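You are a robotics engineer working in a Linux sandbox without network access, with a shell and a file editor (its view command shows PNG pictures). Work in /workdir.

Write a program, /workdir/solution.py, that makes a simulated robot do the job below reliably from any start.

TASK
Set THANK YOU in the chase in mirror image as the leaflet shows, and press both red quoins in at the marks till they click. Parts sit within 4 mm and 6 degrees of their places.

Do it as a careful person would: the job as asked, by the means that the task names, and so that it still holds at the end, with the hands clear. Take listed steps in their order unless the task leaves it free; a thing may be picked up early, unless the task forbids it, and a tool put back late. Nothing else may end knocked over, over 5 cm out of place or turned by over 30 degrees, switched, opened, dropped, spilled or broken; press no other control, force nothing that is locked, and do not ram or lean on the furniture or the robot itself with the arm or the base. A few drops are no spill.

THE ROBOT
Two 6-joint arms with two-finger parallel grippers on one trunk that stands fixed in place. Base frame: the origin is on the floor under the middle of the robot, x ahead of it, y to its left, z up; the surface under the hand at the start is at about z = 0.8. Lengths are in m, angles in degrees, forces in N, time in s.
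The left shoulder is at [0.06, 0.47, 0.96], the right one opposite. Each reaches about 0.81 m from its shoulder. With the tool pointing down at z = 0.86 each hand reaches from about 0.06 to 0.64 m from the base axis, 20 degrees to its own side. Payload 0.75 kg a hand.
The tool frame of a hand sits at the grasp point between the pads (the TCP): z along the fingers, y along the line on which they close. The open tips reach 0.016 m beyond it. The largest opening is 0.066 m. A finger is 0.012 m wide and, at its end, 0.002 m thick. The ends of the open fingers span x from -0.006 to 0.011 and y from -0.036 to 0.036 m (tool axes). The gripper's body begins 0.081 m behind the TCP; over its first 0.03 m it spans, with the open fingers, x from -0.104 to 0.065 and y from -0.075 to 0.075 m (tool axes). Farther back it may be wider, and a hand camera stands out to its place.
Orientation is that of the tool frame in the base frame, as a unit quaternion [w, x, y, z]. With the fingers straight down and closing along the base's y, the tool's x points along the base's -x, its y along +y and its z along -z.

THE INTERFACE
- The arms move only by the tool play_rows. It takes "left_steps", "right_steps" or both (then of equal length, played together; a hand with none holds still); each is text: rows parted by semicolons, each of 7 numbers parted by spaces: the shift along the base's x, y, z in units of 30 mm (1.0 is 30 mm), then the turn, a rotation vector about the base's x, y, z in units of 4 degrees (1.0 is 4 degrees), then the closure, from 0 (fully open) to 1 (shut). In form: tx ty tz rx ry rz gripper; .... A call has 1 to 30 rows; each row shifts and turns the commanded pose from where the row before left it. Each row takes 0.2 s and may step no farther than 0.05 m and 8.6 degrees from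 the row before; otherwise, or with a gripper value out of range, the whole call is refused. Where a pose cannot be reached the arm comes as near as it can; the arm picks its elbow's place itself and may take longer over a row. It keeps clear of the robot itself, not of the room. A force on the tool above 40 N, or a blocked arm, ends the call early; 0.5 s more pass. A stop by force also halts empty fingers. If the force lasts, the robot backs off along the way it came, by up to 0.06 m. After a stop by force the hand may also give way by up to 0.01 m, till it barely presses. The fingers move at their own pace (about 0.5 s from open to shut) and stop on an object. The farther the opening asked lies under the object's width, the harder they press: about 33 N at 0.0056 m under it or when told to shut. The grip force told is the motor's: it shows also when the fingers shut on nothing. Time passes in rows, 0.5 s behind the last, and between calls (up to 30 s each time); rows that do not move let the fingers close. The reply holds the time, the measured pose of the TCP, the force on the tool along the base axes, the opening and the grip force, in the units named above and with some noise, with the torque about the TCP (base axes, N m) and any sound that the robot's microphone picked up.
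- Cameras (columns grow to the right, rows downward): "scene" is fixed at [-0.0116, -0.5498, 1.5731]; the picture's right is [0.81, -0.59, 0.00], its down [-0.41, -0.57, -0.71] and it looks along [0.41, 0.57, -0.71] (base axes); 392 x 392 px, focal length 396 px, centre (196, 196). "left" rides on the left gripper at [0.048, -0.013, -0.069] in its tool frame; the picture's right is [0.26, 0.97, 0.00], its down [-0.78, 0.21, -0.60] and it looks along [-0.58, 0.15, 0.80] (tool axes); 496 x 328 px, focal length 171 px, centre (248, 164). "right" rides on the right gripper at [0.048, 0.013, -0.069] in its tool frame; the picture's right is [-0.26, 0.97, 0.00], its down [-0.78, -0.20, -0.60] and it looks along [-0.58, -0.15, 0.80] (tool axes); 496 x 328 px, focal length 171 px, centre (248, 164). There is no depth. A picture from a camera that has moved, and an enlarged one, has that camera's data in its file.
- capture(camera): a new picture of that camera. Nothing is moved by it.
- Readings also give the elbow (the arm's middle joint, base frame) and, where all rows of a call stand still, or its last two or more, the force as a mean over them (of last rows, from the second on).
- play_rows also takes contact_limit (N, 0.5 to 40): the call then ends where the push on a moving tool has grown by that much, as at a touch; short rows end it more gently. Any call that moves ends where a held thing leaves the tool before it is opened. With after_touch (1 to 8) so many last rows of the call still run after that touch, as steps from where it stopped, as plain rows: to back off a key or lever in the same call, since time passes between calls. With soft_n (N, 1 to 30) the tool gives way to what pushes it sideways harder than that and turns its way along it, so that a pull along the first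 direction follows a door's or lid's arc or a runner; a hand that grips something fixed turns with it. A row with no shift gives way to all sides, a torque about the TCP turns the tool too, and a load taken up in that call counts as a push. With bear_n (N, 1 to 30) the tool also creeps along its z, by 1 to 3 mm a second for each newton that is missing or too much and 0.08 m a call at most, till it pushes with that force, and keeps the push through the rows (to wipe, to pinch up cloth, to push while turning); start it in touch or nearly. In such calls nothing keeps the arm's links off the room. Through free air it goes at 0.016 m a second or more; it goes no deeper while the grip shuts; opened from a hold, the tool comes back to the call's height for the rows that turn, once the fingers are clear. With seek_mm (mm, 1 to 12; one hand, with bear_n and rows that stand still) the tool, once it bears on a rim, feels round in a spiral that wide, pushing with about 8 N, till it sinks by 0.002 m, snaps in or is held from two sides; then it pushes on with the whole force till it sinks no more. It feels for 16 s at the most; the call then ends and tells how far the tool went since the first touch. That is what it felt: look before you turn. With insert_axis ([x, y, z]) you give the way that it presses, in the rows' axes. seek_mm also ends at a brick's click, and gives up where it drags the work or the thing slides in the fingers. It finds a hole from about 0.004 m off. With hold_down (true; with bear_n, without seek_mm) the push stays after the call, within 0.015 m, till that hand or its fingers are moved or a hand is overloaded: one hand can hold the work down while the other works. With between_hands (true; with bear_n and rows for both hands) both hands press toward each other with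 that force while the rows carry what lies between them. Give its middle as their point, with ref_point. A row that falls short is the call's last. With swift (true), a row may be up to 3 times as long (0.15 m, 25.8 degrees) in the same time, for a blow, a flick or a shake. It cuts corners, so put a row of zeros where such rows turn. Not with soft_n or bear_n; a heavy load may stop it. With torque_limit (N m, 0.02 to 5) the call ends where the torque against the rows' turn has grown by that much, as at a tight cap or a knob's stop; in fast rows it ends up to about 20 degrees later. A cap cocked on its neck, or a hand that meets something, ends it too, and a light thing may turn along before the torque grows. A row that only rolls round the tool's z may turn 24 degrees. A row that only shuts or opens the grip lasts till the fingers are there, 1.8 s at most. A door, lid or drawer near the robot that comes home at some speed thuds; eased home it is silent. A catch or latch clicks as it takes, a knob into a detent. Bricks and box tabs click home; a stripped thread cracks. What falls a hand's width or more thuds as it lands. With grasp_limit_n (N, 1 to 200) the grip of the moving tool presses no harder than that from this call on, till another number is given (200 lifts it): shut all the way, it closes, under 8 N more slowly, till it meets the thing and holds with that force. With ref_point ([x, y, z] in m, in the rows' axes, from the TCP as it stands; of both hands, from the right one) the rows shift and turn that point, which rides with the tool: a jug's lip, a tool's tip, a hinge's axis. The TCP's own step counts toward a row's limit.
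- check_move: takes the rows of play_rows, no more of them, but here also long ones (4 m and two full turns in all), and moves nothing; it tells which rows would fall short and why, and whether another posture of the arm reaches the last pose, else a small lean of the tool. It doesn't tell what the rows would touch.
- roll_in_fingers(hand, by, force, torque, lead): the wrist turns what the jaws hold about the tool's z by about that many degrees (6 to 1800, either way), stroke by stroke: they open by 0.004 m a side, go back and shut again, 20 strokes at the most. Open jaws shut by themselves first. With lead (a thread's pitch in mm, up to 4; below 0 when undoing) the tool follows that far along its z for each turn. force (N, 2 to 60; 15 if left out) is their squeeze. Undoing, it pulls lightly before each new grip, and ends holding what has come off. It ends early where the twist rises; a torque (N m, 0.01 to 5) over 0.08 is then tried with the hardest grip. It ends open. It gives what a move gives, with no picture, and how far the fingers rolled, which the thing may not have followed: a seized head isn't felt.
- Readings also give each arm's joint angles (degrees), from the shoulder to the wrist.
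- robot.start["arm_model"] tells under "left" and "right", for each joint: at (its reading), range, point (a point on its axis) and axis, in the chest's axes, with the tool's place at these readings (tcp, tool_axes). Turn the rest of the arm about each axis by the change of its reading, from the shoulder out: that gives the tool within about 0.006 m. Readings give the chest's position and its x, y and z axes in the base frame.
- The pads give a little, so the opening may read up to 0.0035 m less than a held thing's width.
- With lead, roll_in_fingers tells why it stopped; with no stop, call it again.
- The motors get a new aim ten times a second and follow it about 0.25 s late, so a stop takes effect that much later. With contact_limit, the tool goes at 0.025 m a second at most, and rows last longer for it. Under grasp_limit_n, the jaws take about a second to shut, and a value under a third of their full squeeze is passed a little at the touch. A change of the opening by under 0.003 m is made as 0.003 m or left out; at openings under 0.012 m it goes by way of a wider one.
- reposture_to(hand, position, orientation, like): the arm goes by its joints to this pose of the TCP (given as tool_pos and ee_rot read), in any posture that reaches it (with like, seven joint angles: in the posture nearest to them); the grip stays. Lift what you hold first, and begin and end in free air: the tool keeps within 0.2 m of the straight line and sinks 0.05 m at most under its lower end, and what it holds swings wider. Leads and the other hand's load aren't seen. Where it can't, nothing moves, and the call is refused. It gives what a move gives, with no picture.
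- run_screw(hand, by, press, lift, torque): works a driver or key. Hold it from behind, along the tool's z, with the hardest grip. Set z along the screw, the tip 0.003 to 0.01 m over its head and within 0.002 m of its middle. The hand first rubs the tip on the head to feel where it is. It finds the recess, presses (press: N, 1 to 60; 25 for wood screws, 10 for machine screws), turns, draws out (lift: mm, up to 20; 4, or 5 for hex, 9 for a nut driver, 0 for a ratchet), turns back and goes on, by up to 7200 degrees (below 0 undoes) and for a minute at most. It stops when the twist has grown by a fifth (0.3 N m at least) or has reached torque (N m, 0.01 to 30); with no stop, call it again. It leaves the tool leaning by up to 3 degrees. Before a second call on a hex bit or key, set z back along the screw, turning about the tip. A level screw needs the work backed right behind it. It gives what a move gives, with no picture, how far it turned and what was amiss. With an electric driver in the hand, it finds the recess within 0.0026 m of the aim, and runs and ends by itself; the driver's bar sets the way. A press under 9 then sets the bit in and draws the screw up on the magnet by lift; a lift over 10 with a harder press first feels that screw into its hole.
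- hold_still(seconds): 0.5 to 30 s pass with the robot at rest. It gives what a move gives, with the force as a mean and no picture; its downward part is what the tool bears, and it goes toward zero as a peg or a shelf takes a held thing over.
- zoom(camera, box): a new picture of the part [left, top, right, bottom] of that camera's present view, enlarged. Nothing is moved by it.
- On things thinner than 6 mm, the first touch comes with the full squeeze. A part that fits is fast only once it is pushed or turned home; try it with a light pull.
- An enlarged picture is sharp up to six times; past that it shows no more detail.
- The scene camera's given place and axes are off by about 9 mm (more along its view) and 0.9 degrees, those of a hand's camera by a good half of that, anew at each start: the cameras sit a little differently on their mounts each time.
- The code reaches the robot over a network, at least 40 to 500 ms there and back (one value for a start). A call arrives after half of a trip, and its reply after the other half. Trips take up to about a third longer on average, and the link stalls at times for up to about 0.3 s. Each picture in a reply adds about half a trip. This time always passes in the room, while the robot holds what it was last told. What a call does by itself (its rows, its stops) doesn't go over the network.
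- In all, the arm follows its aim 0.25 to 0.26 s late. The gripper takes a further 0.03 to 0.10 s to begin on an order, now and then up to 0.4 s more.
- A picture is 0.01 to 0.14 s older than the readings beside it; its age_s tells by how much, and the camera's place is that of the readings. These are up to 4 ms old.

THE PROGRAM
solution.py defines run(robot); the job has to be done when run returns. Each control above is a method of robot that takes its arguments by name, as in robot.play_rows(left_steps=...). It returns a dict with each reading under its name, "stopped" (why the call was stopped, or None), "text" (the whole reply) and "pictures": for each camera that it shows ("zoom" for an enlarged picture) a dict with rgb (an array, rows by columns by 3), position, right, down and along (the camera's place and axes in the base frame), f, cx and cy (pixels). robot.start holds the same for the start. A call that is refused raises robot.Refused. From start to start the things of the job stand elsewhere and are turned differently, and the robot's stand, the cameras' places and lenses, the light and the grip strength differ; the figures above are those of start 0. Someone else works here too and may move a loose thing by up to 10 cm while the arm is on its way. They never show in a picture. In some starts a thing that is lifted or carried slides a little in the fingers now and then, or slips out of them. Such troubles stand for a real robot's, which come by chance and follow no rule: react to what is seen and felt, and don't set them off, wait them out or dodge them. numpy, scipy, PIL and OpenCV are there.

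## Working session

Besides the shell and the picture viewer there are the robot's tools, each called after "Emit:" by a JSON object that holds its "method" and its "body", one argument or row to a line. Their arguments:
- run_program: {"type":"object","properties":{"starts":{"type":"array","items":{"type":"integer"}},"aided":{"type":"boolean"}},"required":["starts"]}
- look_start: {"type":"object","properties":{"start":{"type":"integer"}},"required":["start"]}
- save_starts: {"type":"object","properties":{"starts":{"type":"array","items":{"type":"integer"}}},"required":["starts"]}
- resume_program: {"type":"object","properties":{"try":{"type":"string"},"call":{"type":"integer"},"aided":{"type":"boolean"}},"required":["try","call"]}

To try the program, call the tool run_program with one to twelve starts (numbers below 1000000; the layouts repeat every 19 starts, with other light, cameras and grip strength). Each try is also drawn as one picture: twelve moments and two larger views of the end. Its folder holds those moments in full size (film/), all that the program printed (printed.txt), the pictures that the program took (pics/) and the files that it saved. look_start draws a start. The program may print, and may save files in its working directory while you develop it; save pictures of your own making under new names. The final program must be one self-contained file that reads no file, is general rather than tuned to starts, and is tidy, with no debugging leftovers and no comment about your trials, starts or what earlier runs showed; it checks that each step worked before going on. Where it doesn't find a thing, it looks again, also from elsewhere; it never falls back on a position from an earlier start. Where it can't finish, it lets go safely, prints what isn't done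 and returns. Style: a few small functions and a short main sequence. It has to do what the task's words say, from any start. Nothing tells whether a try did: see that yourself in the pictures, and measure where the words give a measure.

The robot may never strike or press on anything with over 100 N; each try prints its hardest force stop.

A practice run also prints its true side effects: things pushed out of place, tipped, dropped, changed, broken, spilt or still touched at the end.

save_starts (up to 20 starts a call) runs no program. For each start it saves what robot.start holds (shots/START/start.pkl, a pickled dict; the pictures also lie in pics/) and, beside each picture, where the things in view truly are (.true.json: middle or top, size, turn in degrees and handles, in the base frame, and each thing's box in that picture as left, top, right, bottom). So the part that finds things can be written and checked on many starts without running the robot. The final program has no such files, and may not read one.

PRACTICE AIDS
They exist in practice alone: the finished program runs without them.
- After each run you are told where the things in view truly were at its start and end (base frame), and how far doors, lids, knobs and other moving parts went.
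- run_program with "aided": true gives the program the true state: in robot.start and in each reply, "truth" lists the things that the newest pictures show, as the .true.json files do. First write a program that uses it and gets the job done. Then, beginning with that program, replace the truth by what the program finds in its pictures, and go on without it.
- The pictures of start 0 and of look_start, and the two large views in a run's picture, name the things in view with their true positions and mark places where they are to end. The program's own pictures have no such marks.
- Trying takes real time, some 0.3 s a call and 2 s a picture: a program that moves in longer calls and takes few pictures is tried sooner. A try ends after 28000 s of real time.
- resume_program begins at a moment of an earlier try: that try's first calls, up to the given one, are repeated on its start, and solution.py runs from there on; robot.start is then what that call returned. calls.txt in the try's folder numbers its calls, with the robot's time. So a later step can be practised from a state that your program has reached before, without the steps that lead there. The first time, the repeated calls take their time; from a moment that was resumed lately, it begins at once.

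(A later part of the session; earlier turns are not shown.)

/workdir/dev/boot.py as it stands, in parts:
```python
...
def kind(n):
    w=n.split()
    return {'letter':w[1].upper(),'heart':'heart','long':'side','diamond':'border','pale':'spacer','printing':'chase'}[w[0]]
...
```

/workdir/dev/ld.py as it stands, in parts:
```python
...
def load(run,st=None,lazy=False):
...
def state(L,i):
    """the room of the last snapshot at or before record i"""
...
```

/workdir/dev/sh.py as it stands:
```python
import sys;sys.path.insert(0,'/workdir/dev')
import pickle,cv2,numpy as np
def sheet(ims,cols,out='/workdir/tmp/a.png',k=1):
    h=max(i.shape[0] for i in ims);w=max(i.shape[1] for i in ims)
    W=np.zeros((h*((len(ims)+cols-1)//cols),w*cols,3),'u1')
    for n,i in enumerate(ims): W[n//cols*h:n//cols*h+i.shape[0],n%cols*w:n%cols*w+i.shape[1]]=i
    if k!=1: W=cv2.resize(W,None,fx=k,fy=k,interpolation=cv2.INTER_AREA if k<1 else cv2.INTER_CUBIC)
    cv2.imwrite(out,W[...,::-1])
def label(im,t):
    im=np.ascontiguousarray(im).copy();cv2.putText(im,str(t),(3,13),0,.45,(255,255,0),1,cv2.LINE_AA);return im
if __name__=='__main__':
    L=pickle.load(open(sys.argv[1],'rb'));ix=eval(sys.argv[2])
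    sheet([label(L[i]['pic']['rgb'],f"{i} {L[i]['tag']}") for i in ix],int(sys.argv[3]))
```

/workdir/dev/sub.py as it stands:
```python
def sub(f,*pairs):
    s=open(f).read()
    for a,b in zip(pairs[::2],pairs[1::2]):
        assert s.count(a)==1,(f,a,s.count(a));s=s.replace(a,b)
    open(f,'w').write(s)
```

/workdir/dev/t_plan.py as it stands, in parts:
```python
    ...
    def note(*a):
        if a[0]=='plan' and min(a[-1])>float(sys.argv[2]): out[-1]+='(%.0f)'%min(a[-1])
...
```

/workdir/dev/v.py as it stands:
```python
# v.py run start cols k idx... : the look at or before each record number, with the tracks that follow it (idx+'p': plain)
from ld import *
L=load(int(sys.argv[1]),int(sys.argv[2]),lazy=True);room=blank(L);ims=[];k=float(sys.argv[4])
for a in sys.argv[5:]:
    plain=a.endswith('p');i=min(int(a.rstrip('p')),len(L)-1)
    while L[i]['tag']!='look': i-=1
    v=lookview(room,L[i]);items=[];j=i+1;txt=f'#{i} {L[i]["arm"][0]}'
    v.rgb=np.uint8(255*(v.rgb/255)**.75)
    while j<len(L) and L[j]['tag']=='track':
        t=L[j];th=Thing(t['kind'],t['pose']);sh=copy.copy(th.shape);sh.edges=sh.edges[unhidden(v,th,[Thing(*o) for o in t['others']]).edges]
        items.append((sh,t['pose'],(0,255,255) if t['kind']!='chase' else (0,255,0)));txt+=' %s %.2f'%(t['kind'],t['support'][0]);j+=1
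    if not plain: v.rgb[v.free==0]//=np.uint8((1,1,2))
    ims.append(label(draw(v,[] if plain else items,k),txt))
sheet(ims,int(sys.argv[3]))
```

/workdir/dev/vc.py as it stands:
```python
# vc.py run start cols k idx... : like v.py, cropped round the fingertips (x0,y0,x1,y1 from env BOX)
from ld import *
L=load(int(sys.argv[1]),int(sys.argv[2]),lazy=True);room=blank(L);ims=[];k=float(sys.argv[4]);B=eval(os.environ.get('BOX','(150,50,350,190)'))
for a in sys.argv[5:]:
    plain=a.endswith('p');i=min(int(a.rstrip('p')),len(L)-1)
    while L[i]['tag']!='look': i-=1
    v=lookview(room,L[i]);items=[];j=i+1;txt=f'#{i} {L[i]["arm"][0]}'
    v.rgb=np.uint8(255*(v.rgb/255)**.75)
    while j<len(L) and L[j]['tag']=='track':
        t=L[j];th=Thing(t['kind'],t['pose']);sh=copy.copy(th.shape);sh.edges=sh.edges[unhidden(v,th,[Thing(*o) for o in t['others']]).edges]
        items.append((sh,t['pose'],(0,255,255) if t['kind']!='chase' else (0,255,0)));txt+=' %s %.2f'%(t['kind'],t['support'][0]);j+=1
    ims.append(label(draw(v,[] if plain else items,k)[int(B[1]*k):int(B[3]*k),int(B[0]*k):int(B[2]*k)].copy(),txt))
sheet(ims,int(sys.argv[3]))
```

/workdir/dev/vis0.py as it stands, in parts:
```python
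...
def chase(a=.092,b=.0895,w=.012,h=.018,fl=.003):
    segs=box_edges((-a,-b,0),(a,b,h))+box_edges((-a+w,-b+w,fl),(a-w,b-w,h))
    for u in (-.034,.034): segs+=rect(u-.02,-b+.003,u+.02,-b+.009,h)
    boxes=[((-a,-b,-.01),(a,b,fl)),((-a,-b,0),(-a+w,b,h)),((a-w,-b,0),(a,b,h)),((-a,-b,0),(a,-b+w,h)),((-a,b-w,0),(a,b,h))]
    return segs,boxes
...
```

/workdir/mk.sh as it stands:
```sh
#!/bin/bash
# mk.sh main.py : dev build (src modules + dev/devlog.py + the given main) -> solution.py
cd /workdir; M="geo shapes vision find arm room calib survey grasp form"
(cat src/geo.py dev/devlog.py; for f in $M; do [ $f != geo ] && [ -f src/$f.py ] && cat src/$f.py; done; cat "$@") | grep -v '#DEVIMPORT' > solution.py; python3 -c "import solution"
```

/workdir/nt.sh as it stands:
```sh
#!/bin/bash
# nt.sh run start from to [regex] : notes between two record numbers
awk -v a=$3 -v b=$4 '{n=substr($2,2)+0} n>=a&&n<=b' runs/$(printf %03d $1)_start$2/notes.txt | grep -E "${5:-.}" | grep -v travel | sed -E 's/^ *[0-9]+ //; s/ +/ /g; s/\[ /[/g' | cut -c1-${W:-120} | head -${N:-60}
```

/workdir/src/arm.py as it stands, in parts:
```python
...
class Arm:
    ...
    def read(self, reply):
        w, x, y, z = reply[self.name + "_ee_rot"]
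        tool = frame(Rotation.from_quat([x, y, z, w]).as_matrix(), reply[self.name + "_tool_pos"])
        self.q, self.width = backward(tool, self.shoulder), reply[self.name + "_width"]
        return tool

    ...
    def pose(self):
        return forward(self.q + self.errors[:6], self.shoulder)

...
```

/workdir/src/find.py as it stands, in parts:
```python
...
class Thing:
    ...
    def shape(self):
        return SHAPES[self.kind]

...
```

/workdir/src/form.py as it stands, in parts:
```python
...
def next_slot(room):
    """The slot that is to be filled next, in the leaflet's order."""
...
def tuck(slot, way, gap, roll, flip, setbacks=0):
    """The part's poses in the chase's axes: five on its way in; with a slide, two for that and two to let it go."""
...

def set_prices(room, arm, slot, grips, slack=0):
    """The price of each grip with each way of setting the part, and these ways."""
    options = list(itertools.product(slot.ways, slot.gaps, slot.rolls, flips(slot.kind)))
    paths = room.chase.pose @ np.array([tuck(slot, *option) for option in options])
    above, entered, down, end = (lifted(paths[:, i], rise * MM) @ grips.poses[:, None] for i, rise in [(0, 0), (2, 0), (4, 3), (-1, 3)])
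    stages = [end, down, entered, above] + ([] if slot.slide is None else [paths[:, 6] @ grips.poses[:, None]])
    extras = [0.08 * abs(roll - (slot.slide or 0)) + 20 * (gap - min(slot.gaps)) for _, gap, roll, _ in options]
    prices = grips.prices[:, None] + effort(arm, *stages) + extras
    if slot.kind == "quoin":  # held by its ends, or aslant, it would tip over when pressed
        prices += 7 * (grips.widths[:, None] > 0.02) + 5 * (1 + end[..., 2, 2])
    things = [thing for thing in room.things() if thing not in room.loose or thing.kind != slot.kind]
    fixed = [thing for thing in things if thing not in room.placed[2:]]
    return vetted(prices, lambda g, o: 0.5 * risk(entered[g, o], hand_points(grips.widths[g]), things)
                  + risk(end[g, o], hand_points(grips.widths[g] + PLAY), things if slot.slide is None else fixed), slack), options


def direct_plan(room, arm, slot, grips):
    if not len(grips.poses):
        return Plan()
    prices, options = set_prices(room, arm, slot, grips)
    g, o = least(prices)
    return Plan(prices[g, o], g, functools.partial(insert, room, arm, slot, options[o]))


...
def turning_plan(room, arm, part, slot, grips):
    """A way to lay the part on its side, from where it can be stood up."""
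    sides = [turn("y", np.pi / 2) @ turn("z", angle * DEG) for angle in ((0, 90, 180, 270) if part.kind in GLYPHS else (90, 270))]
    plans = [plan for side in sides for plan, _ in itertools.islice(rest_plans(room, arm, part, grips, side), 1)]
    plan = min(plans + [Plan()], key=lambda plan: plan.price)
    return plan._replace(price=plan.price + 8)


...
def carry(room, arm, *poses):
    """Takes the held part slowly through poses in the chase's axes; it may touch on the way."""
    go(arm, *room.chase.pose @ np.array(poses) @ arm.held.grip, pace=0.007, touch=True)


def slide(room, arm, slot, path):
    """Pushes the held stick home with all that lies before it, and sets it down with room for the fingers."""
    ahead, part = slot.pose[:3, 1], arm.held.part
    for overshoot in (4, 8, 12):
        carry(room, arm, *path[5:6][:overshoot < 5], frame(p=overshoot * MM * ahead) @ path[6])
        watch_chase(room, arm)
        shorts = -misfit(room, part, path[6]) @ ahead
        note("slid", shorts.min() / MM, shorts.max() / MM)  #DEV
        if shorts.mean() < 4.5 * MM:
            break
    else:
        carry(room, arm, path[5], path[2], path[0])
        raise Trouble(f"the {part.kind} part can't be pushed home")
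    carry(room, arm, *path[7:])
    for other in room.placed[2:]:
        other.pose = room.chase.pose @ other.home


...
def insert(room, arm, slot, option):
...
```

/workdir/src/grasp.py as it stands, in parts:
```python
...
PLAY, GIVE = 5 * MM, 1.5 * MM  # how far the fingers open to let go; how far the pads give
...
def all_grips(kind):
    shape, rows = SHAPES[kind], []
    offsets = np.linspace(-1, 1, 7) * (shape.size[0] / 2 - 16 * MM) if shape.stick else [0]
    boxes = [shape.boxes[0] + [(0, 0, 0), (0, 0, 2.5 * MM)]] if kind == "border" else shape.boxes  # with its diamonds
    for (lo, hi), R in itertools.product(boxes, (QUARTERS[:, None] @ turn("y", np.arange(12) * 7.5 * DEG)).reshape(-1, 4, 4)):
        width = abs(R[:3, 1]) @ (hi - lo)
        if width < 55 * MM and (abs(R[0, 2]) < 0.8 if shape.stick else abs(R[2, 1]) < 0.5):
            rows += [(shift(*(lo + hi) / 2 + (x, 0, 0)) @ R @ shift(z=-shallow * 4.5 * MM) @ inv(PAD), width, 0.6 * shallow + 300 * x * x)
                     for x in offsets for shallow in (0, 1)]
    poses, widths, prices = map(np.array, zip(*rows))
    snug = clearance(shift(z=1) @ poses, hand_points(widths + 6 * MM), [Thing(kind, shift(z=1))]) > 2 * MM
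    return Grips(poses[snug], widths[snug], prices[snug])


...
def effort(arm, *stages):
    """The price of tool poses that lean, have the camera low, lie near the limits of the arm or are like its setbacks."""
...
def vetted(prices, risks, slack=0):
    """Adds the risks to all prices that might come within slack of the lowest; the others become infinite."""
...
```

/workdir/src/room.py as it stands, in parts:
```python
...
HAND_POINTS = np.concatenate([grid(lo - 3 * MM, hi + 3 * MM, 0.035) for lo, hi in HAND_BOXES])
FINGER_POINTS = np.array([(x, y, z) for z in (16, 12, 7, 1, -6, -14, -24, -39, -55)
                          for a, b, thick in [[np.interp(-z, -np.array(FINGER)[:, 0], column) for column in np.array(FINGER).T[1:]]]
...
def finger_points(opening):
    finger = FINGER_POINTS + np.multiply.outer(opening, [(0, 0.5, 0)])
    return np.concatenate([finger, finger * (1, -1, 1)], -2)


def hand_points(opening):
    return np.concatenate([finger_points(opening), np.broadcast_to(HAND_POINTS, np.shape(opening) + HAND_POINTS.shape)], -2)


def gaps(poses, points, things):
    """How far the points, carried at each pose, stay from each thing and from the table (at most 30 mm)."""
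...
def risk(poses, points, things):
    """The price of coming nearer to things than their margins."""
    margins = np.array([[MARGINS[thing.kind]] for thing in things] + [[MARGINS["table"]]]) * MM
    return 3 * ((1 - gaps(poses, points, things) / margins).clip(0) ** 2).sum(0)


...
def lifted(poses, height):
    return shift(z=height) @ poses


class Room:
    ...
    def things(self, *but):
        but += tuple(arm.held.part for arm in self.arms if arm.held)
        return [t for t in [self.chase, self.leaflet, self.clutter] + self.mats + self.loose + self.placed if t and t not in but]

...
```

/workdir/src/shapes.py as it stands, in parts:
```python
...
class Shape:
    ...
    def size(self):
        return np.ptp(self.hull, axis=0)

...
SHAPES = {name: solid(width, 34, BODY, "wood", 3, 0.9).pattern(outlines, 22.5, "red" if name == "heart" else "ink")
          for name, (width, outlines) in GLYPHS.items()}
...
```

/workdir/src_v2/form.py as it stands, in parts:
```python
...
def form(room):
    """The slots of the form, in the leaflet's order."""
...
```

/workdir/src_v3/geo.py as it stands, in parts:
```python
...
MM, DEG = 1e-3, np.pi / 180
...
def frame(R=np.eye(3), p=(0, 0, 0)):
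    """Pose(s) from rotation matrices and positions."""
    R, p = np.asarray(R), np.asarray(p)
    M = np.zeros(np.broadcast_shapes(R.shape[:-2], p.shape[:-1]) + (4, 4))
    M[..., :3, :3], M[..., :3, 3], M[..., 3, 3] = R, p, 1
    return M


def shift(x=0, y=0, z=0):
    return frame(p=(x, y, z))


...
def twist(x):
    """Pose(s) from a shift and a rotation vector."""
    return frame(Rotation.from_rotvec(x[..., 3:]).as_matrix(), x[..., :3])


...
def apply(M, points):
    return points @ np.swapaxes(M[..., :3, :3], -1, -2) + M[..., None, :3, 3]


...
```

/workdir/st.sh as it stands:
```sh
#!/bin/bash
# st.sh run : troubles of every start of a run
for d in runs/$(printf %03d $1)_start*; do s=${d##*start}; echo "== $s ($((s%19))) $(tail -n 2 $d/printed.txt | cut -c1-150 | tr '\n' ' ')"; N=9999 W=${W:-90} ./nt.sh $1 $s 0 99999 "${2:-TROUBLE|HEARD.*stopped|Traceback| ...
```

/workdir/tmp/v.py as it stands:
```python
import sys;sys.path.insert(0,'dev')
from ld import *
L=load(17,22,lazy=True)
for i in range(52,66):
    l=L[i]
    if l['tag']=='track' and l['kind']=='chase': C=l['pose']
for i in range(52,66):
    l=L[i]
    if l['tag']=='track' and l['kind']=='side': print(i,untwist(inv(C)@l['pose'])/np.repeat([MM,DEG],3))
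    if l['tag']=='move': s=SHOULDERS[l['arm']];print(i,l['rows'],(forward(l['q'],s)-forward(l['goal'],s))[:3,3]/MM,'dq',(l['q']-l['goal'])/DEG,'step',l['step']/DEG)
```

```bash
cd /workdir && N=14 W=140 ./nt.sh 30 156 455 642 'plan|=====' | tr '\n' ';' ; echo; cat > tmp/t.py <<'EOF'
import sys;sys.path.insert(0,'dev')
from ld import *
L=load(30,156,True);room=state(L,615);slot=next_slot(room);print(slot)
for t in room.placed[2:]: print(t.kind,(inv(room.chase.pose)@t.pose)[:3,3]/MM,end='; ')
for arm in room.arms:
    g=all_grips('heart');P,opt=set_prices(room,arm,slot,g,50);print(arm.name,P.min(),(P<12).sum())
    options=opt;paths = room.chase.pose @ np.array([tuck(slot, *option) for option in options])
    above, entered, down, end = (lifted(paths[:, i], rise * MM) @ g.poses[:, None] for i, rise in [(0, 0), (2, 0), (4, 3), (-1, 3)])
    E=effort(arm,end,down,entered,above);print((E<12).sum(),E.min())
    for k in np.argsort(P,None)[:5]:
        a,b=np.unravel_index(k,P.shape);th=room.things();G=gaps(end[a,b][None],hand_points(g.widths[a]+PLAY),th)[:,0]
        print(P[a,b],E[a,b],options[b][:3],g.widths[a],end[a,b][:3,2],[(t.kind,round(x/MM,1)) for t,x in zip(th,G) if x<.005])
part=[t for t in room.loose if t.kind=='heart'][0];print(part.pose)
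EOF
python3 tmp/t.py; python3 dev/v.py 30 160 3 0.92 405p 412 419 453p 450p 567p
```

```text
#478 ===== heart 10;#478 plan heart left insert (2.438 29.062);#487 plan heart left insert (2.061);#503 ===== U 11;#503 plan U left set_down (5.965);#512 plan U left set_down (4.981);#521 plan U left insert (1.912);#530 plan U left insert (1.463);#546 ===== O 12;#546 plan O left insert (1.502);#555 plan O left insert (1.265);#571 ===== Y 13;#571 plan Y left set_down (5.417);#580 plan Y left set_down (4.254);
Slot(kind='heart', pose=array([[ 1.00,  0.00,  0.00,  0.05],
       [ 0.00,  1.00,  0.00, -0.01],
       [ 0.00,  0.00,  1.00,  0.01],
       [ 0.00,  0.00,  0.00,  1.00]]), ways=[np.float64(3.141592653589793)], tilt=0.2617993877991494, entry=0.016, play=0, gaps=[np.float64(0.02850257231542834)], rolls=[0, 10, -10, 20, -20], slide=None)
border [  0.00  71.00   8.00]; spacer [  0.00  59.50   8.00]; K [-54.00  37.50   8.00]; N [-27.50  37.50   8.00]; A [-0.00 37.50  8.00]; H [ 27.00  37.50   8.00]; T [ 52.50  37.50   8.00]; spacer [ 0.41 -0.00  8.31]; heart [-52.05 -34.23   8.19]; U [-28.07 -33.38   8.09]; O [ -1.64 -34.15   8.07]; Y [ 25.54 -34.64   8.04]; left 6.8818786375256815 21
140 0.3298534636160473
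6.8818786375256815 1.6090137385967584 (np.float64(3.141592653589793), np.float64(0.02850257231542834), 10) 0.03400000000000001 [ 0.40 -0.13 -0.91] [('side', np.float64(-1.1))]
6.910128867490412 0.8660079670822615 (np.float64(3.141592653589793), np.float64(0.02850257231542834), 20) 0.03400000000000001 [ 0.29 -0.31 -0.91] [('side', np.float64(-0.7))]
7.647882492769151 0.9419196982346182 (np.float64(3.141592653589793), np.float64(0.02850257231542834), 10) 0.034 [ 0.40 -0.13 -0.91] [('side', np.float64(-2.0))]
8.0759670441935 1.5923096935304764 (np.float64(3.141592653589793), np.float64(0.02850257231542834), 10) 0.03400000000000001 [ 0.40 -0.13 -0.91] [('side', np.float64(-1.5))]
8.301241301042769 0.9286966664148218 (np.float64(3.141592653589793), np.float64(0.02850257231542834), 10) 0.034 [ 0.40 -0.13 -0.91] [('side', np.float64(-2.1))]
right 14.628004773598533 0
21 0.8143605728553914
14.628004773598533 2.9886111358392173 (np.float64(3.141592653589793), np.float64(0.02850257231542834), -10) 0.03400000000000001 [ 0.70  0.19 -0.69] [('side', np.float64(-3.7)), ('spacer', np.float64(2.0))]
15.859453966789554 1.3312873990503693 (np.float64(3.141592653589793), np.float64(0.02850257231542834), -10) 0.034 [ 0.70  0.19 -0.69] [('side', np.float64(-4.7)), ('spacer', np.float64(1.0))]
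16.054582502504488 3.004458453815786 (np.float64(3.141592653589793), np.float64(0.02850257231542834), -10) 0.03400000000000001 [ 0.78  0.18 -0.60] [('side', np.float64(-4.0)), ('spacer', np.float64(1.0))]
16.878245497822125 0.9628469204035439 (np.float64(3.141592653589793), np.float64(0.02850257231542834), -20) 0.034 [ 0.58  0.32 -0.74] [('side', np.float64(-4.2)), ('spacer', np.float64(-0.4))]
17.148301269889615 2.093159654371916 (np.float64(3.141592653589793), np.float64(0.02850257231542834), -20) 0.03400000000000001 [ 0.58  0.32 -0.74] [('side', np.float64(-3.8)), ('spacer', np.float64(-0.4))]
[[ 0.99 -0.15 -0.05  0.58]
 [ 0.16  0.92  0.35  0.47]
 [-0.01 -0.36  0.93  0.80]
 [ 0.00  0.00  0.00  1.00]]
```

View /workdir/tmp/a.png

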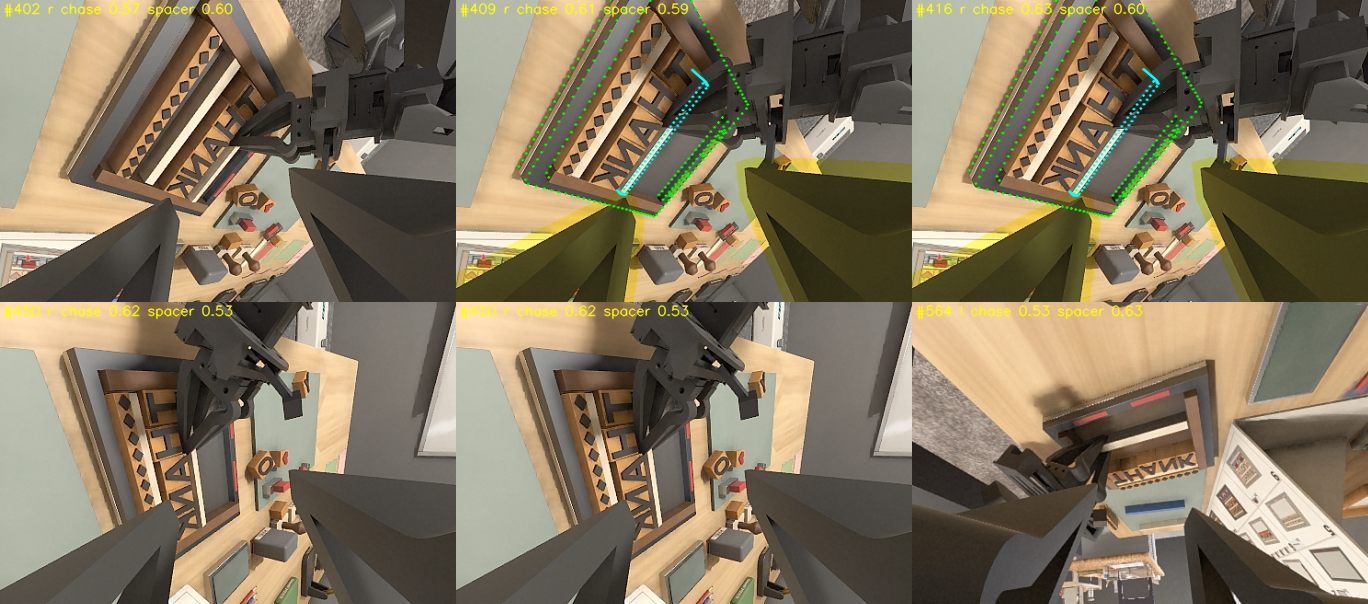

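```bash
cd /workdir && cat > tmp/e.py <<'EOF'
import sys;sys.path.insert(0,'dev')
from sub import sub
sub('src/room.py','for z in (16, 12, 7, 1, -6, -14, -24, -39, -55)','for z in (16, 13, 10, 7, 4, 1, -3, -8, -14, -24, -39, -55)')
sub('src/form.py',
'''def set_prices(room''','''def standoff(room, slot, poses, widths):
    """How far short of its slot a stick stays because the front finger meets the line ahead; poses are in the chase's axes."""
    points = apply(poses, finger_points(widths)) - slot.pose[:3, 3]
    return ((points[..., 1] - SHAPES[slot.kind].size[1] / 2) * (points[..., 2] < room.placed[-1].shape.size[2] + MM)).max(-1)


def set_prices(room''')
EOF
python3 tmp/e.py; cat > dev/t_slid.py <<'EOF'
from ld import *
import re
for d in sorted(glob.glob('runs/0%s_start*'%sys.argv[1])):
    S=[(int(m[1]),float(m[2]),float(m[3])) for m in re.finditer(r'#(\d+) slid (\S+) (\S+)',open(d+'/notes.txt').read())]
    if not S: continue
    L=load(d,None,True);out=[]
    for n,a,b in S:
        room=state(L,n);slot=next_slot(room);t=L[n-1];j=n-1;looks=[]
        while len(looks)<len(t['cameras']):
            if L[j]['tag']=='look': looks.append(L[j])
            j-=1
        l=looks[-1];tool=t['cameras'][0]@inv(l['mount']@twist(l['errors'][6:]))
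        ch=[r for r in L[j:n] if r['tag']=='track' and r['kind']=='chase'][0]['pose']
        P=shift(y=(a+b)/2*MM)@inv(ch)@tool
        out.append('%s %.1f/%.1f'%(slot.kind[:2],(a+b)/2,standoff(room,slot,P,l['width']+GIVE)/MM) if slot.kind!='side' else 'si %.1f'%((a+b)/2))
    print(d[5:],*out,sep='  ')
EOF
python3 dev/t_slid.py '[23][90]'
```

```text
029_start134  si -0.8  si -0.2  sp 3.2/4.9  sp 1.7/3.5  bo -0.6/1.3  bl 0.3/2.5
029_start139  si -0.2  si -0.5  sp -0.8/2.2  sp 2.1/4.3  bo -0.3/2.2  bl -1.0/2.1
029_start140  si -0.8  si 2.2  sp 2.5/3.9  sp -1.2/-0.0  bo -1.5/0.3  bl -0.0/2.8
029_start145  si -0.9  si 2.5  sp 4.2/6.0  sp 3.0/5.8  bo -1.8/0.8  bl 1.2/4.0
030_start138  si -0.5  si -0.3  sp 2.4/5.4  sp 2.6/4.7  bo -1.6/-0.0  bl 0.4/2.2
030_start146  si 1.7  si -0.2  sp 4.8/5.7  sp 3.6/5.2  sp 2.0/3.9  bo 0.6/2.4  bl 0.4/1.9
030_start147  si -0.6  si -0.5  sp 2.9/5.1  sp 1.4/4.1  bo -0.5/1.3  bl -0.3/1.4
030_start150  si 0.1  si 1.9  sp 4.5/5.0  sp 2.0/3.4  bo 1.1/3.2  bl 2.6/4.3
030_start156  si -6.1  si 1.6  sp 6.9/7.0  sp 7.0/7.3  sp -3.4/4.9
030_start160  si 0.0  si -0.1  sp 6.0/7.5  sp 5.4/6.9  sp 6.8/7.3  sp 6.1/6.8  sp 6.0/6.8  sp 5.7/7.3  sp 2.6/5.6  sp 2.9/5.8  bo 0.4/2.5  bl 2.7/5.3
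```

```bash
cd /workdir && cat > tmp/e.py <<'EOF'
import sys;sys.path.insert(0,'dev')
from sub import sub
sub('src/form.py',
'''    points = apply(poses, finger_points(widths)) - slot.pose[:3, 3]
    return ((points[..., 1] - SHAPES[slot.kind].size[1] / 2) * (points[..., 2] < room.placed[-1].shape.size[2] + MM)).max(-1)
''','''    points = apply(inv(slot.pose) @ poses, finger_points(widths - GIVE))
    low = points[..., 2] < (0 if slot.kind == "side" else room.placed[-1].shape.size[2] + MM)
    return ((points[..., 1] - SHAPES[slot.kind].size[1] / 2) * low).max(-1)
''',
'''    return vetted(prices, lambda g, o: 0.5 * risk(entered[g, o], hand_points(grips.widths[g]), things)
                  + risk(end[g, o], hand_points(grips.widths[g] + PLAY), things if slot.slide is None else fixed), slack), options
''','''
    def risks(g, o):
        price = 0.5 * risk(entered[g, o], hand_points(grips.widths[g]), things)
        if slot.slide is None:
            return price + risk(end[g, o], hand_points(grips.widths[g] + PLAY), things)
        short = standoff(room, slot, paths[o, 6] @ grips.poses[g], grips.widths[g])
        return price + risk(end[g, o], hand_points(grips.widths[g] + PLAY), fixed) + 0.3 * (short / MM - 3).clip(0)

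    return vetted(prices, risks, slack), options
''',
'''    for overshoot in (4, 8, 12):
        carry(room, arm, *path[5:6][:overshoot < 5], frame(p=overshoot * MM * ahead) @ path[6])
''','''    short = standoff(room, slot, path[6] @ arm.held.grip, arm.held.width)
    for overshoot in (4.5, 8, 12):
        carry(room, arm, *path[5:6][:overshoot < 5], frame(p=(overshoot * MM - short) * ahead) @ path[6])
''',
'''        note("slid", shorts.min() / MM, shorts.max() / MM)  #DEV
        if shorts.mean() < 4.5 * MM:
''','''        note("slid", shorts.min() / MM, shorts.max() / MM, short / MM)  #DEV
        if shorts.mean() < max(short + 2.5 * MM, 4 * MM):
''',
'''    return plan._replace(price=plan.price + 8)
''','''    onward = min(direct_plan(room, hand, slot, all_grips(part.kind)).price for hand in room.arms)
    return plan._replace(price=plan.price + 7 + onward + room.detours)
''')
sub('src/grasp.py',
'''    offsets = np.linspace(-1, 1, 7) * (shape.size[0] / 2 - 16 * MM) if shape.stick else [0]
''','''    offsets = [(x, 300 * x * x) for x in np.linspace(-1, 1, 7) * (shape.size[0] / 2 - 16 * MM)] if shape.stick else [(0, 0), (-5 * MM, 0.7), (5 * MM, 0.7)]
''',
'''width, 0.6 * shallow + 300 * x * x)
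                     for x in offsets for shallow in (0, 1)]
''','''width, 0.6 * shallow + price)
                     for x, price in offsets for shallow in (0, 1) if x == 0 or abs(R[0, 1]) < 0.5]
''')
EOF
python3 tmp/e.py; python3 tmp/t.py | grep -A2 -E "(left|right) [0-9]" | cut -c1-200 | tail -n 7; N=30 W=140 ./nt.sh 30 156 120 160 'plan|inserted|slid|chase|TROUBLE|flat|=====' | sed -E 's/([0-9]\.[0-9]{2})[0-9]+/\1/g';  N=30 W=140 ./nt.sh 30 156 262 300 'plan|inserted|slid|chase|TROUBLE|flat|=====' | sed -E 's/([0-9]\.[0-9]{2})[0-9]+/\1/g'
```

```text
border [  0.00  71.00   8.00]; spacer [  0.00  59.50   8.00]; K [-54.00  37.50   8.00]; N [-27.50  37.50   8.00]; A [-0.00 37.50  8.00]; H [ 27.00  37.50   8.00]; T [ 52.50  37.50   8.00]; spacer [ 0.
267 0.30585854624332615
4.750080812726254 0.9861310055067043 (np.float64(3.141592653589793), np.float64(0.02850257231542834), 20) 0.03400000000000001 [ 0.29 -0.31 -0.91] [('side', np.float64(2.3))]
--
right 17.975646215252386 0
61 0.7824608634241899
17.975646215252386 2.9886111358392173 (np.float64(3.141592653589793), np.float64(0.02850257231542834), -10) 0.03400000000000001 [ 0.70  0.19 -0.69] [('side', np.float64(-4.7)), ('spacer', np.float64(0
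#122 ===== side 1
#122 plan side right insert (3.06)
#131 plan side right hand_over (4.47)
#142 plan side left insert (1.48)
#147 track chase [1.5 -0.2 -0. 0. -0. -0.1] 0.26 gain [2.] 
#148 TROUBLE the chase is not where it was
#155 flat [0.55 0.01 0.79] (0.61 0.48 227.60)
#155 plan side left insert (1.97)
#159 track chase [1.2 0.5 -0.7 0. 0.1 -0.4] 0.42 gain [3.] 
#263 ===== K 4
#263 plan K left insert (5.41)
#273 plan K left insert (2.13)
#276 track chase [-0.3 -1.5 -1. 0.3 0.4 -0.1] 0.60 gain [9.] 
#281 track chase [0.6 0.2 -0.4 0.2 0.1 0.1] 0.72 gain [0.] 
#283 inserted K (3.14 0.05 10) rise 0.48 1.02 [0.3 3.4 3.2 0.7 -0.2 -0.2]
#286 track chase [0.1 0.4 3.4 -0. -2.5 0.1] 0.72 gain [15.] JUMP1
#287 TROUBLE the chase is not where it was
#293 flat [0.54 0.01 0.79] (0.72 0.65 303.93)
#295 track chase [-1.9 0.1 -0.7 -0.3 -0.1 0.2] 0.64 gain [1.] 
#300 track chase [2.4 -0.6 -0.7 -0. -0.1 -0. ] 0.72 gain [0.] 
```

```bash
cd /workdir && ./mk.sh src/main.py && time python3 dev/t_plan.py "range(19)" 6 | sed -E 's/([a-zA-Z]+):[lr][0-9]*(t-?[0-9]+)?(x-?[0-9]+)?(r-?[0-9]+)? //g'
```

```text
1 Y:Sl29t29 qu:(6)Sl
0 bo:Hl10x-33 qu:Sl
2 qu:(8)(7)Sl qu:(9)(7)Sl
3 qu:Sl qu:Sl
5 U:Sl20 he:Sl20 bo:FAIL qu:Sl qu:Sl
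4 K:Sl58t-37r10 sp:Hlt-37x-33 U:Sl29t-37 Y:Sl29 sp:FAIL bo:Hl bl:Hlx33 qu:(9)(9)L(6)Slt-29 qu:(10)(8)LSl
7 A:Sl70r10 sp:(7)Srt-37 qu:Sl qu:(8)(8)L(7)Sl
6 si:Hlt29r10 sp:Sl sp:Hlt-45 bl:Hlx33 qu:(8)(8)LSl qu:(8)(8)LSl
9 sp:Hl qu:Sl qu:(7)(7)Sl
10 qu:Sl qu:Sl
8 sp:Hlt-45 U:Sl24 he:(8)(8)LSl24 sp:Hlt-45 bo:Hlx33 bl:Hlx33 qu:Sl
12 si:Hlt29r10 qu:Sl qu:(9)Slt29
13 si:Hlx-40 A:Sl69r10 qu:(8)(8)L(6)Sl
11 si:Hlr10 bo:Hl10t29 sp:Hl qu:Sl qu:(7)(7)LSl
15 he:(8)(7)LSl28 qu:Sl
14 si:Hl T:Sl73t29 Y:FAIL bo:Hlx-33 qu:(8)(7)LSl qu:(9)(8)LSl
16 qu:Sl qu:Sl
18 A:Sl46 qu:Sl qu:Sl
17 si:Hlt29r10 A:Sl70t29r10 K:Sl70r10 sp:Hlt37x33 bo:Hlx33 qu:Sl qu:(9)(6)Slt29
real	2m36.326s
user	5m5.161s
sys	0m1.817s
```

Emit:
{"method": "run_program", "body": {
  "starts": [175,179,152,154,144,148]
}}

```text
start 175: the program ran to its end; ended at 1528 s after 649 calls; force stops 0; side effects: none; picture: runs/031_start175/film.png
truly, at the start (base frame, m): printing chase middle [0.543, 0.021, 0.809], turned -179.0 degrees; letter t block middle [0.597, 0.395, 0.82], turned -151.0 degrees; letter h block middle [0.631, 0.299, 0.82], turned 60.0 degrees; letter a block middle [0.526, 0.268, 0.82], turned -163.0 degrees; letter n block middle [0.54, 0.416, 0.82], turned 157.0 degrees; letter k block middle [0.677, 0.21, 0.82], turned 97.0 degrees; heart block middle [0.481, 0.359, 0.82], turned -131.0 degrees; letter y block middle [0.696, 0.155, 0.816], turned 80.0 degrees; letter o block middle [0.471, 0.212, 0.818], turned -72.0 degrees; letter u block middle [0.453, 0.275, 0.813], turned 8.0 degrees; heart block middle [0.566, 0.478, 0.817], turned 9.0 degrees; long side stick middle [0.58, -0.13, 0.817], turned 0.0 degrees; long side stick middle [0.608, -0.329, 0.817], turned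 179.0 degrees; diamond border middle [0.459, -0.219, 0.806], turned 86.0 degrees; diamond border middle [0.58, -0.41, 0.82], turned 0.0 degrees; pale spacer stick middle [0.58, -0.17, 0.817], turned 0.0 degrees
truly, at the end (base frame, m): printing chase middle [0.543, 0.016, 0.809], turned -178.0 degrees; letter t block middle [0.492, -0.024, 0.82], turned -178.0 degrees; letter h block middle [0.518, -0.023, 0.82], turned 2.0 degrees; letter a block middle [0.545, -0.022, 0.82], turned -178.0 degrees; letter n block middle [0.572, -0.021, 0.82], turned -178.0 degrees; letter k block middle [0.599, -0.021, 0.82], turned -178.0 degrees; heart block middle [0.597, 0.023, 0.82], turned -178.0 degrees; letter y block middle [0.518, 0.021, 0.82], turned -178.0 degrees; letter o block middle [0.545, 0.022, 0.82], turned -178.0 degrees; letter u block middle [0.571, 0.023, 0.82], turned -178.0 degrees; heart block middle [0.491, 0.02, 0.82], turned -178.0 degrees; long side stick middle [0.617, 0.018, 0.817], turned 92.0 degrees; long side stick middle [0.47, 0.014, 0.817], turned -88.0 degrees; diamond border middle [0.543, 0.055, 0.82], turned -178.0 degrees; diamond border middle [0.546, -0.055, 0.82], turned 2.0 degrees; pale spacer stick middle [0.546, -0.044, 0.817], turned 2.0 degrees
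20 1769

start 179: the program ran to its end; ended at 1675 s after 605 calls; force stops 0; side effects: none; picture: runs/031_start179/film.png
truly, at the start (base frame, m): printing chase middle [0.458, 0.015, 0.809], turned 174.0 degrees; letter t block middle [0.574, 0.292, 0.82], turned -40.0 degrees; letter h block middle [0.409, 0.198, 0.82], turned -3.0 degrees; letter a block middle [0.461, 0.274, 0.82], turned -19.0 degrees; letter n block middle [0.473, 0.459, 0.82], turned -24.0 degrees; letter k block middle [0.488, 0.348, 0.82], turned -94.0 degrees; heart block middle [0.509, 0.226, 0.82], turned -6.0 degrees; letter y block middle [0.4, 0.325, 0.82], turned 129.0 degrees; letter o block middle [0.505, 0.158, 0.819], turned -147.0 degrees; letter u block middle [0.609, 0.453, 0.814], turned 78.0 degrees; heart block middle [0.614, 0.239, 0.813], turned 14.0 degrees; long side stick middle [0.48, -0.13, 0.817], turned 0.0 degrees; long side stick middle [0.48, -0.33, 0.817], turned 0.0 degrees; diamond border middle [0.369, -0.309, 0.812], turned -91.0 degrees; diamond border middle [0.447, -0.446, 0.816], turned 164.0 degrees; pale spacer stick middle [0.42, -0.163, 0.817], turned -2.0 degrees
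truly, at the end (base frame, m): printing chase middle [0.459, 0.012, 0.809], turned 175.0 degrees; letter t block middle [0.402, -0.02, 0.82], turned 175.0 degrees; letter h block middle [0.428, -0.023, 0.82], turned 175.0 degrees; letter a block middle [0.455, -0.025, 0.82], turned 175.0 degrees; letter n block middle [0.482, -0.028, 0.82], turned 175.0 degrees; letter k block middle [0.508, -0.03, 0.82], turned 175.0 degrees; heart block middle [0.513, 0.013, 0.82], turned 175.0 degrees; letter y block middle [0.433, 0.021, 0.82], turned 175.0 degrees; letter o block middle [0.46, 0.018, 0.82], turned 175.0 degrees; letter u block middle [0.487, 0.016, 0.82], turned 175.0 degrees; heart block middle [0.407, 0.023, 0.82], turned 175.0 degrees; long side stick middle [0.532, 0.005, 0.817], turned 85.0 degrees; long side stick middle [0.385, 0.019, 0.817], turned -95.0 degrees; diamond border middle [0.463, 0.052, 0.82], turned 175.0 degrees; diamond border middle [0.452, -0.059, 0.82], turned -5.0 degrees; pale spacer stick middle [0.453, -0.047, 0.817], turned -5.0 degrees
20 1870

start 152: the program ran to its end; ended at 1253 s after 478 calls; force stops 0; side effects: none; picture: runs/031_start152/film.png
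truly, at the start (base frame, m): printing chase middle [0.43, 0.12, 0.809], turned -90.0 degrees; letter t block middle [0.522, 0.422, 0.82], turned 91.0 degrees; letter h block middle [0.519, 0.536, 0.82], turned 59.0 degrees; letter a block middle [0.313, 0.475, 0.816], turned 52.0 degrees; letter n block middle [0.373, 0.239, 0.816], turned 85.0 degrees; letter k block middle [0.316, 0.579, 0.816], turned 28.0 degrees; heart block middle [0.541, 0.363, 0.817], turned 140.0 degrees; letter y block middle [0.342, 0.295, 0.82], turned -149.0 degrees; letter o block middle [0.458, 0.265, 0.82], turned -172.0 degrees; letter u block middle [0.382, 0.421, 0.82], turned 28.0 degrees; heart block middle [0.312, 0.383, 0.815], turned 171.0 degrees; long side stick middle [0.358, -0.02, 0.809], turned -164.0 degrees; long side stick middle [0.435, -0.253, 0.817], turned 5.0 degrees; diamond border middle [0.298, -0.233, 0.806], turned -94.0 degrees; diamond border middle [0.471, -0.327, 0.82], turned -172.0 degrees; pale spacer stick middle [0.422, -0.094, 0.817], turned 5.0 degrees
truly, at the end (base frame, m): printing chase middle [0.431, 0.12, 0.809], turned -90.0 degrees; letter t block middle [0.469, 0.067, 0.82], turned -90.0 degrees; letter h block middle [0.469, 0.092, 0.82], turned 90.0 degrees; letter a block middle [0.469, 0.12, 0.82], turned -90.0 degrees; letter n block middle [0.469, 0.147, 0.82], turned -90.0 degrees; letter k block middle [0.469, 0.174, 0.82], turned -90.0 degrees; heart block middle [0.425, 0.174, 0.82], turned -90.0 degrees; letter y block middle [0.425, 0.094, 0.82], turned -90.0 degrees; letter o block middle [0.425, 0.121, 0.82], turned 90.0 degrees; letter u block middle [0.425, 0.148, 0.82], turned -90.0 degrees; heart block middle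 [0.425, 0.067, 0.82], turned -90.0 degrees; long side stick middle [0.431, 0.193, 0.817], turned -180.0 degrees; long side stick middle [0.432, 0.046, 0.817], turned 0.0 degrees; diamond border middle [0.392, 0.12, 0.82], turned 90.0 degrees; diamond border middle [0.502, 0.121, 0.82], turned -90.0 degrees; pale spacer stick middle [0.491, 0.121, 0.817], turned 90.0 degrees
20 1394

start 154: the program ran to its end; ended at 1111 s after 477 calls; force stops 0; side effects: none; picture: runs/031_start154/film.png
truly, at the start (base frame, m): printing chase middle [0.411, 0.066, 0.809], turned -90.0 degrees; letter t block middle [0.386, 0.275, 0.82], turned 92.0 degrees; letter h block middle [0.361, 0.519, 0.82], turned 20.0 degrees; letter a block middle [0.546, 0.522, 0.815], turned 15.0 degrees; letter n block middle [0.375, 0.214, 0.82], turned 6.0 degrees; letter k block middle [0.438, 0.448, 0.82], turned 6.0 degrees; heart block middle [0.42, 0.527, 0.818], turned 4.0 degrees; letter y block middle [0.315, 0.196, 0.816], turned -18.0 degrees; letter o block middle [0.544, 0.402, 0.817], turned 130.0 degrees; letter u block middle [0.503, 0.467, 0.82], turned 71.0 degrees; heart block middle [0.437, 0.222, 0.82], turned -145.0 degrees; long side stick middle [0.43, -0.112, 0.817], turned -3.0 degrees; long side stick middle [0.419, -0.312, 0.817], turned -3.0 degrees; diamond border middle [0.426, -0.192, 0.82], turned -3.0 degrees; diamond border middle [0.415, -0.392, 0.82], turned -3.0 degrees; pale spacer stick middle [0.328, -0.148, 0.817], turned 86.0 degrees
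truly, at the end (base frame, m): printing chase middle [0.368, 0.06, 0.809], turned -90.0 degrees; letter t block middle [0.406, 0.007, 0.82], turned -90.0 degrees; letter h block middle [0.406, 0.033, 0.82], turned -90.0 degrees; letter a block middle [0.406, 0.06, 0.82], turned -90.0 degrees; letter n block middle [0.406, 0.087, 0.82], turned -90.0 degrees; letter k block middle [0.406, 0.114, 0.82], turned -90.0 degrees; heart block middle [0.362, 0.114, 0.82], turned -90.0 degrees; letter y block middle [0.362, 0.034, 0.82], turned -90.0 degrees; letter o block middle [0.362, 0.061, 0.82], turned 90.0 degrees; letter u block middle [0.362, 0.088, 0.82], turned -90.0 degrees; heart block middle [0.362, 0.007, 0.82], turned -90.0 degrees; long side stick middle [0.368, 0.133, 0.817], turned 180.0 degrees; long side stick middle [0.367, -0.014, 0.817], turned 180.0 degrees; diamond border middle [0.439, 0.06, 0.82], turned 90.0 degrees; diamond border middle [0.328, 0.061, 0.82], turned 90.0 degrees; pale spacer stick middle [0.428, 0.061, 0.817], turned -90.0 degrees
20 1271

start 144: the program ran to its end; ended at 1463 s after 594 calls; force stops 0; side effects: none; picture: runs/031_start144/film.png
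truly, at the start (base frame, m): printing chase middle [0.489, 0.119, 0.809], turned -89.0 degrees; letter t block middle [0.524, 0.336, 0.82], turned 128.0 degrees; letter h block middle [0.444, 0.562, 0.82], turned 61.0 degrees; letter a block middle [0.649, 0.435, 0.815], turned 177.0 degrees; letter n block middle [0.416, 0.256, 0.816], turned -174.0 degrees; letter k block middle [0.641, 0.522, 0.819], turned 18.0 degrees; heart block middle [0.457, 0.354, 0.82], turned -66.0 degrees; letter y block middle [0.43, 0.464, 0.82], turned -160.0 degrees; letter o block middle [0.545, 0.24, 0.817], turned 4.0 degrees; letter u block middle [0.485, 0.424, 0.82], turned -150.0 degrees; heart block middle [0.539, 0.422, 0.82], turned 95.0 degrees; long side stick middle [0.53, -0.03, 0.817], turned 0.0 degrees; long side stick middle [0.595, -0.32, 0.817], turned -112.0 degrees; diamond border middle [0.486, -0.108, 0.82], turned -173.0 degrees; diamond border middle [0.507, -0.316, 0.82], turned -78.0 degrees; pale spacer stick middle [0.53, -0.07, 0.817], turned 0.0 degrees
truly, at the end (base frame, m): printing chase middle [0.492, 0.12, 0.809], turned -88.0 degrees; letter t block middle [0.531, 0.067, 0.82], turned -88.0 degrees; letter h block middle [0.53, 0.093, 0.82], turned 92.0 degrees; letter a block middle [0.53, 0.12, 0.82], turned -88.0 degrees; letter n block middle [0.529, 0.147, 0.82], turned -88.0 degrees; letter k block middle [0.528, 0.174, 0.82], turned -88.0 degrees; heart block middle [0.487, 0.067, 0.82], turned -88.0 degrees; letter y block middle [0.486, 0.093, 0.82], turned -88.0 degrees; letter o block middle [0.486, 0.12, 0.82], turned -88.0 degrees; letter u block middle [0.485, 0.147, 0.82], turned -88.0 degrees; heart block middle [0.484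, 0.173, 0.82], turned -88.0 degrees; long side stick middle [0.49, 0.194, 0.817], turned 2.0 degrees; long side stick middle [0.494, 0.047, 0.817], turned 2.0 degrees; diamond border middle [0.563, 0.121, 0.82], turned 92.0 degrees; diamond border middle [0.452, 0.12, 0.82], turned -88.0 degrees; pale spacer stick middle [0.552, 0.121, 0.817], turned -88.0 degrees
20 1707

start 148: the program ran to its end; ended at 1147 s after 515 calls; force stops 0; side effects: none; picture: runs/031_start148/film.png
truly, at the start (base frame, m): printing chase middle [0.427, -0.039, 0.809], turned -96.0 degrees; letter t block middle [0.361, 0.319, 0.82], turned 146.0 degrees; letter h block middle [0.336, 0.387, 0.82], turned 121.0 degrees; letter a block middle [0.422, 0.111, 0.82], turned -162.0 degrees; letter n block middle [0.371, 0.255, 0.82], turned 113.0 degrees; letter k block middle [0.362, 0.089, 0.817], turned 107.0 degrees; heart block middle [0.562, 0.18, 0.813], turned -164.0 degrees; letter y block middle [0.39, 0.386, 0.82], turned 168.0 degrees; letter o block middle [0.418, 0.195, 0.82], turned 3.0 degrees; letter u block middle [0.46, 0.354, 0.82], turned 171.0 degrees; heart block middle [0.49, 0.249, 0.82], turned 71.0 degrees; long side stick middle [0.415, -0.181, 0.817], turned 2.0 degrees; long side stick middle [0.423, -0.38, 0.817], turned 2.0 degrees; diamond border middle [0.418, -0.261, 0.82], turned 2.0 degrees; diamond border middle [0.453, -0.463, 0.82], turned -1.0 degrees; pale spacer stick middle [0.417, -0.221, 0.817], turned 2.0 degrees
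truly, at the end (base frame, m): printing chase middle [0.428, -0.038, 0.809], turned -96.0 degrees; letter t block middle [0.46, -0.095, 0.82], turned -96.0 degrees; letter h block middle [0.463, -0.07, 0.82], turned -96.0 degrees; letter a block middle [0.466, -0.042, 0.82], turned -96.0 degrees; letter n block middle [0.468, -0.015, 0.82], turned -96.0 degrees; letter k block middle [0.471, 0.012, 0.82], turned -96.0 degrees; heart block middle [0.427, 0.016, 0.82], turned 84.0 degrees; letter y block middle [0.419, -0.063, 0.82], turned -96.0 degrees; letter o block middle [0.422, -0.036, 0.82], turned -96.0 degrees; letter u block middle [0.425, -0.01, 0.82], turned -96.0 degrees; heart block middle [0.416, -0.09, 0.82], turned -96.0 degrees; long side stick middle [0.436, 0.035, 0.817], turned 174.0 degrees; long side stick middle [0.42, -0.111, 0.817], turned 174.0 degrees; diamond border middle [0.499, -0.045, 0.82], turned -96.0 degrees; diamond border middle [0.389, -0.033, 0.82], turned 84.0 degrees; pale spacer stick middle [0.487, -0.044, 0.817], turned -96.0 degrees
20 1293
```

```bash
cd /workdir
./st.sh 31; ls runs/031_start148; grep -n "===== heart" runs/031_start148/notes.txt; N=60 W=140 ./nt.sh 31 148 0 9999 'heart|gather' | sed -E 's/([0-9]\.[0-9]{2})[0-9]+/\1/g; s/gain.*\]//' | grep -v "track heart.*[0-9] $" | head -50
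```

```text
== 144 (11) 20 1707 
 #22  right arm was stopped on its way; #39  right arm was stopped on its way;
border 16: #649  border did not go in; #666  border did not go in; #683  border did not go in; #700  border did not go in;
blue 17: #761  blue did not go in; #778  blue did not go in;
== 148 (15) 20 1293 

quoin 18: #683  quoin is not where it was;
== 152 (0) 20 1394 

== 154 (2) 20 1271 

side 0: #79  chase is not where it was;
== 175 (4) 20 1769 

border 2: #183  border did not go in; #200  border did not go in;
quoin 18: #810 (left hand): the held thing left the tool; the commanded pose; #811  left arm was stopped;
== 179 (8) 20 1870 

spacer 9: #383  spacer is not where it was;
spacer 15: #650  spacer is not where it was;
calls.txt
film
film.png
log.pkl
log1.pkl
notes.txt
pics
printed.txt
solution.py
294:  617 #401 ===== heart 10
367:  753 #502 ===== heart 14
#43 gather missing () unsure ()
#43 gather missing () unsure ()
#43 gather missing () unsure ()
#43 gather missing () unsure ()
#60 gather missing () unsure (heart)
#64 gather missing () unsure (heart)
#68 gather missing () unsure ()
#68 gather missing () unsure ()
#401 ===== heart 10
#401 plan heart left insert (0.87 inf)
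#405 track heart [0.8 0.5 -0.1 0.1 -0.5 -0.5] 0.73  
#406 glyph heart 69.83 () -39.01
#407 clasp heart 34.30 [1.4 0. -0.8 0. -0. -0.2]
#410 track heart [-0.2 -0.1 -0.3 0. -0.4 -0.1] 0.69  
#411 plan heart left insert (0.46)
#415 track heart [0.2 -0.1 -0.2 0.1 -0.2 -0.1] 0.69  
#420 track heart [0.4 -0. -0. 0. -0.5 -0. ] 0.67  
#421 inserted heart (0.00 0.02 0) rise 0.67 1.22 [0.2 3.1 3.9 0.2 -0.9 0.2]
#425 track heart [0.3 2.1 -0.1 0. -0. -0.3] 0.55  
#426 placed heart [0.3 2.1 -0.1 0. -0. -0.3] 0.55 
#502 ===== heart 14
#502 plan heart left set_down (5.54)
#505 track heart [0.2 0.3 -0.4 0. -0.4 -0.1] 0.54  
#506 glyph heart 31.49 () 2.16
#507 clasp heart 34.30 [7.6 2.7 -4.2 -0.5 0.7 -0.6]
#510 track heart [1. -0.1 -0.5 -0.1 0.2 -0. ] 0.52  
#511 plan heart left set_down (4.27)
#514 track heart [0.6 -0.1 -0.6 -0.2 0.6 -0. ] 0.59  
#519 track heart [3.2 -2.3 0.7 -0. 0.2 -1.7] 0.49  
#520 glyph heart 27.93 () 1.72
#520 plan heart left insert (1.26)
#523 track heart [2.5 1.1 1.7 -0. -0.1 -1.7] 0.53  
#524 glyph heart 23.78 () -0.22
#525 clasp heart 34.30 [-0.3 -1.6 1.2 0.1 -0.2 0.2]
#528 track heart [0.9 0. 0.3 0.1 -0.6 -0. ] 0.55  
#529 plan heart left insert (1.27)
#533 track heart [-0.2 0.2 0.8 -0.1 -0.2 0.1] 0.44  
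#538 track heart [0. 0. 0.5 0.1 -0.5 -0.1] 0.39  
#539 inserted heart (0.00 0.02 0) rise 2.89 3.17 [0.4 2.9 6. 0.4 -0.1 -0.3]
#543 track heart [1.5 3.2 0.2 -0.2 -0.3 -0.1] 0.40  
#544 placed heart [1.5 3.2 0.2 -0.2 -0.3 -0.1] 0.40 
#693 gather missing () unsure ()
#693 gather missing () unsure ()
#693 gather missing () unsure ()
#693 gather missing () unsure ()
```

```bash
cd /workdir && BOX="(148,20,348,170)" python3 dev/vc.py 31 148 4 1.7 505p 510p 514p 519p 523p 528p 543p 543; cat runs/0{28,29,30,31}_start*/notes.txt | grep " glyph " | awk '{k=$4; m=$5; d=$NF; if(k!="H"&&k!="N"&&k!="O"){n[k]++; if(d>-12) print k,int(m),int(d); s[k]+=d}} END{for(k in n) printf "%s n=%d mean %.0f; ", k,n[k],s[k]/n[k]}' | tr '\n' ','
```

```text
U 22 -2,heart 27 -2,heart 28 -1,Y 22 0,T 42 -11,heart 31 -8,heart 22 0,heart 22 0,heart 29 -5,heart 27 -2,heart 27 0,heart 26 0,heart 26 -2,heart 24 -1,heart 28 -3,heart 27 -2,heart 30 -4,heart 25 -1,heart 25 -2,heart 27 -2,heart 27 -3,heart 26 -2,heart 28 -2,heart 26 -2,heart 27 -3,heart 27 -3,heart 27 -3,heart 26 -3,heart 27 -3,heart 28 -1,heart 26 0,heart 24 0,heart 27 -2,heart 28 -2,U 29 0,U 32 -4,heart 19 0,heart 22 0,heart 34 -11,heart 31 2,heart 27 1,heart 23 0,U 26 0,U 32 10,U 10 33,heart 22 0,heart 22 0,heart 33 -9,A n=27 mean -50; T n=24 mean -22; U n=32 mean -31; heart n=85 mean -18; K n=26 mean -59; Y n=29 mean -44; 
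```

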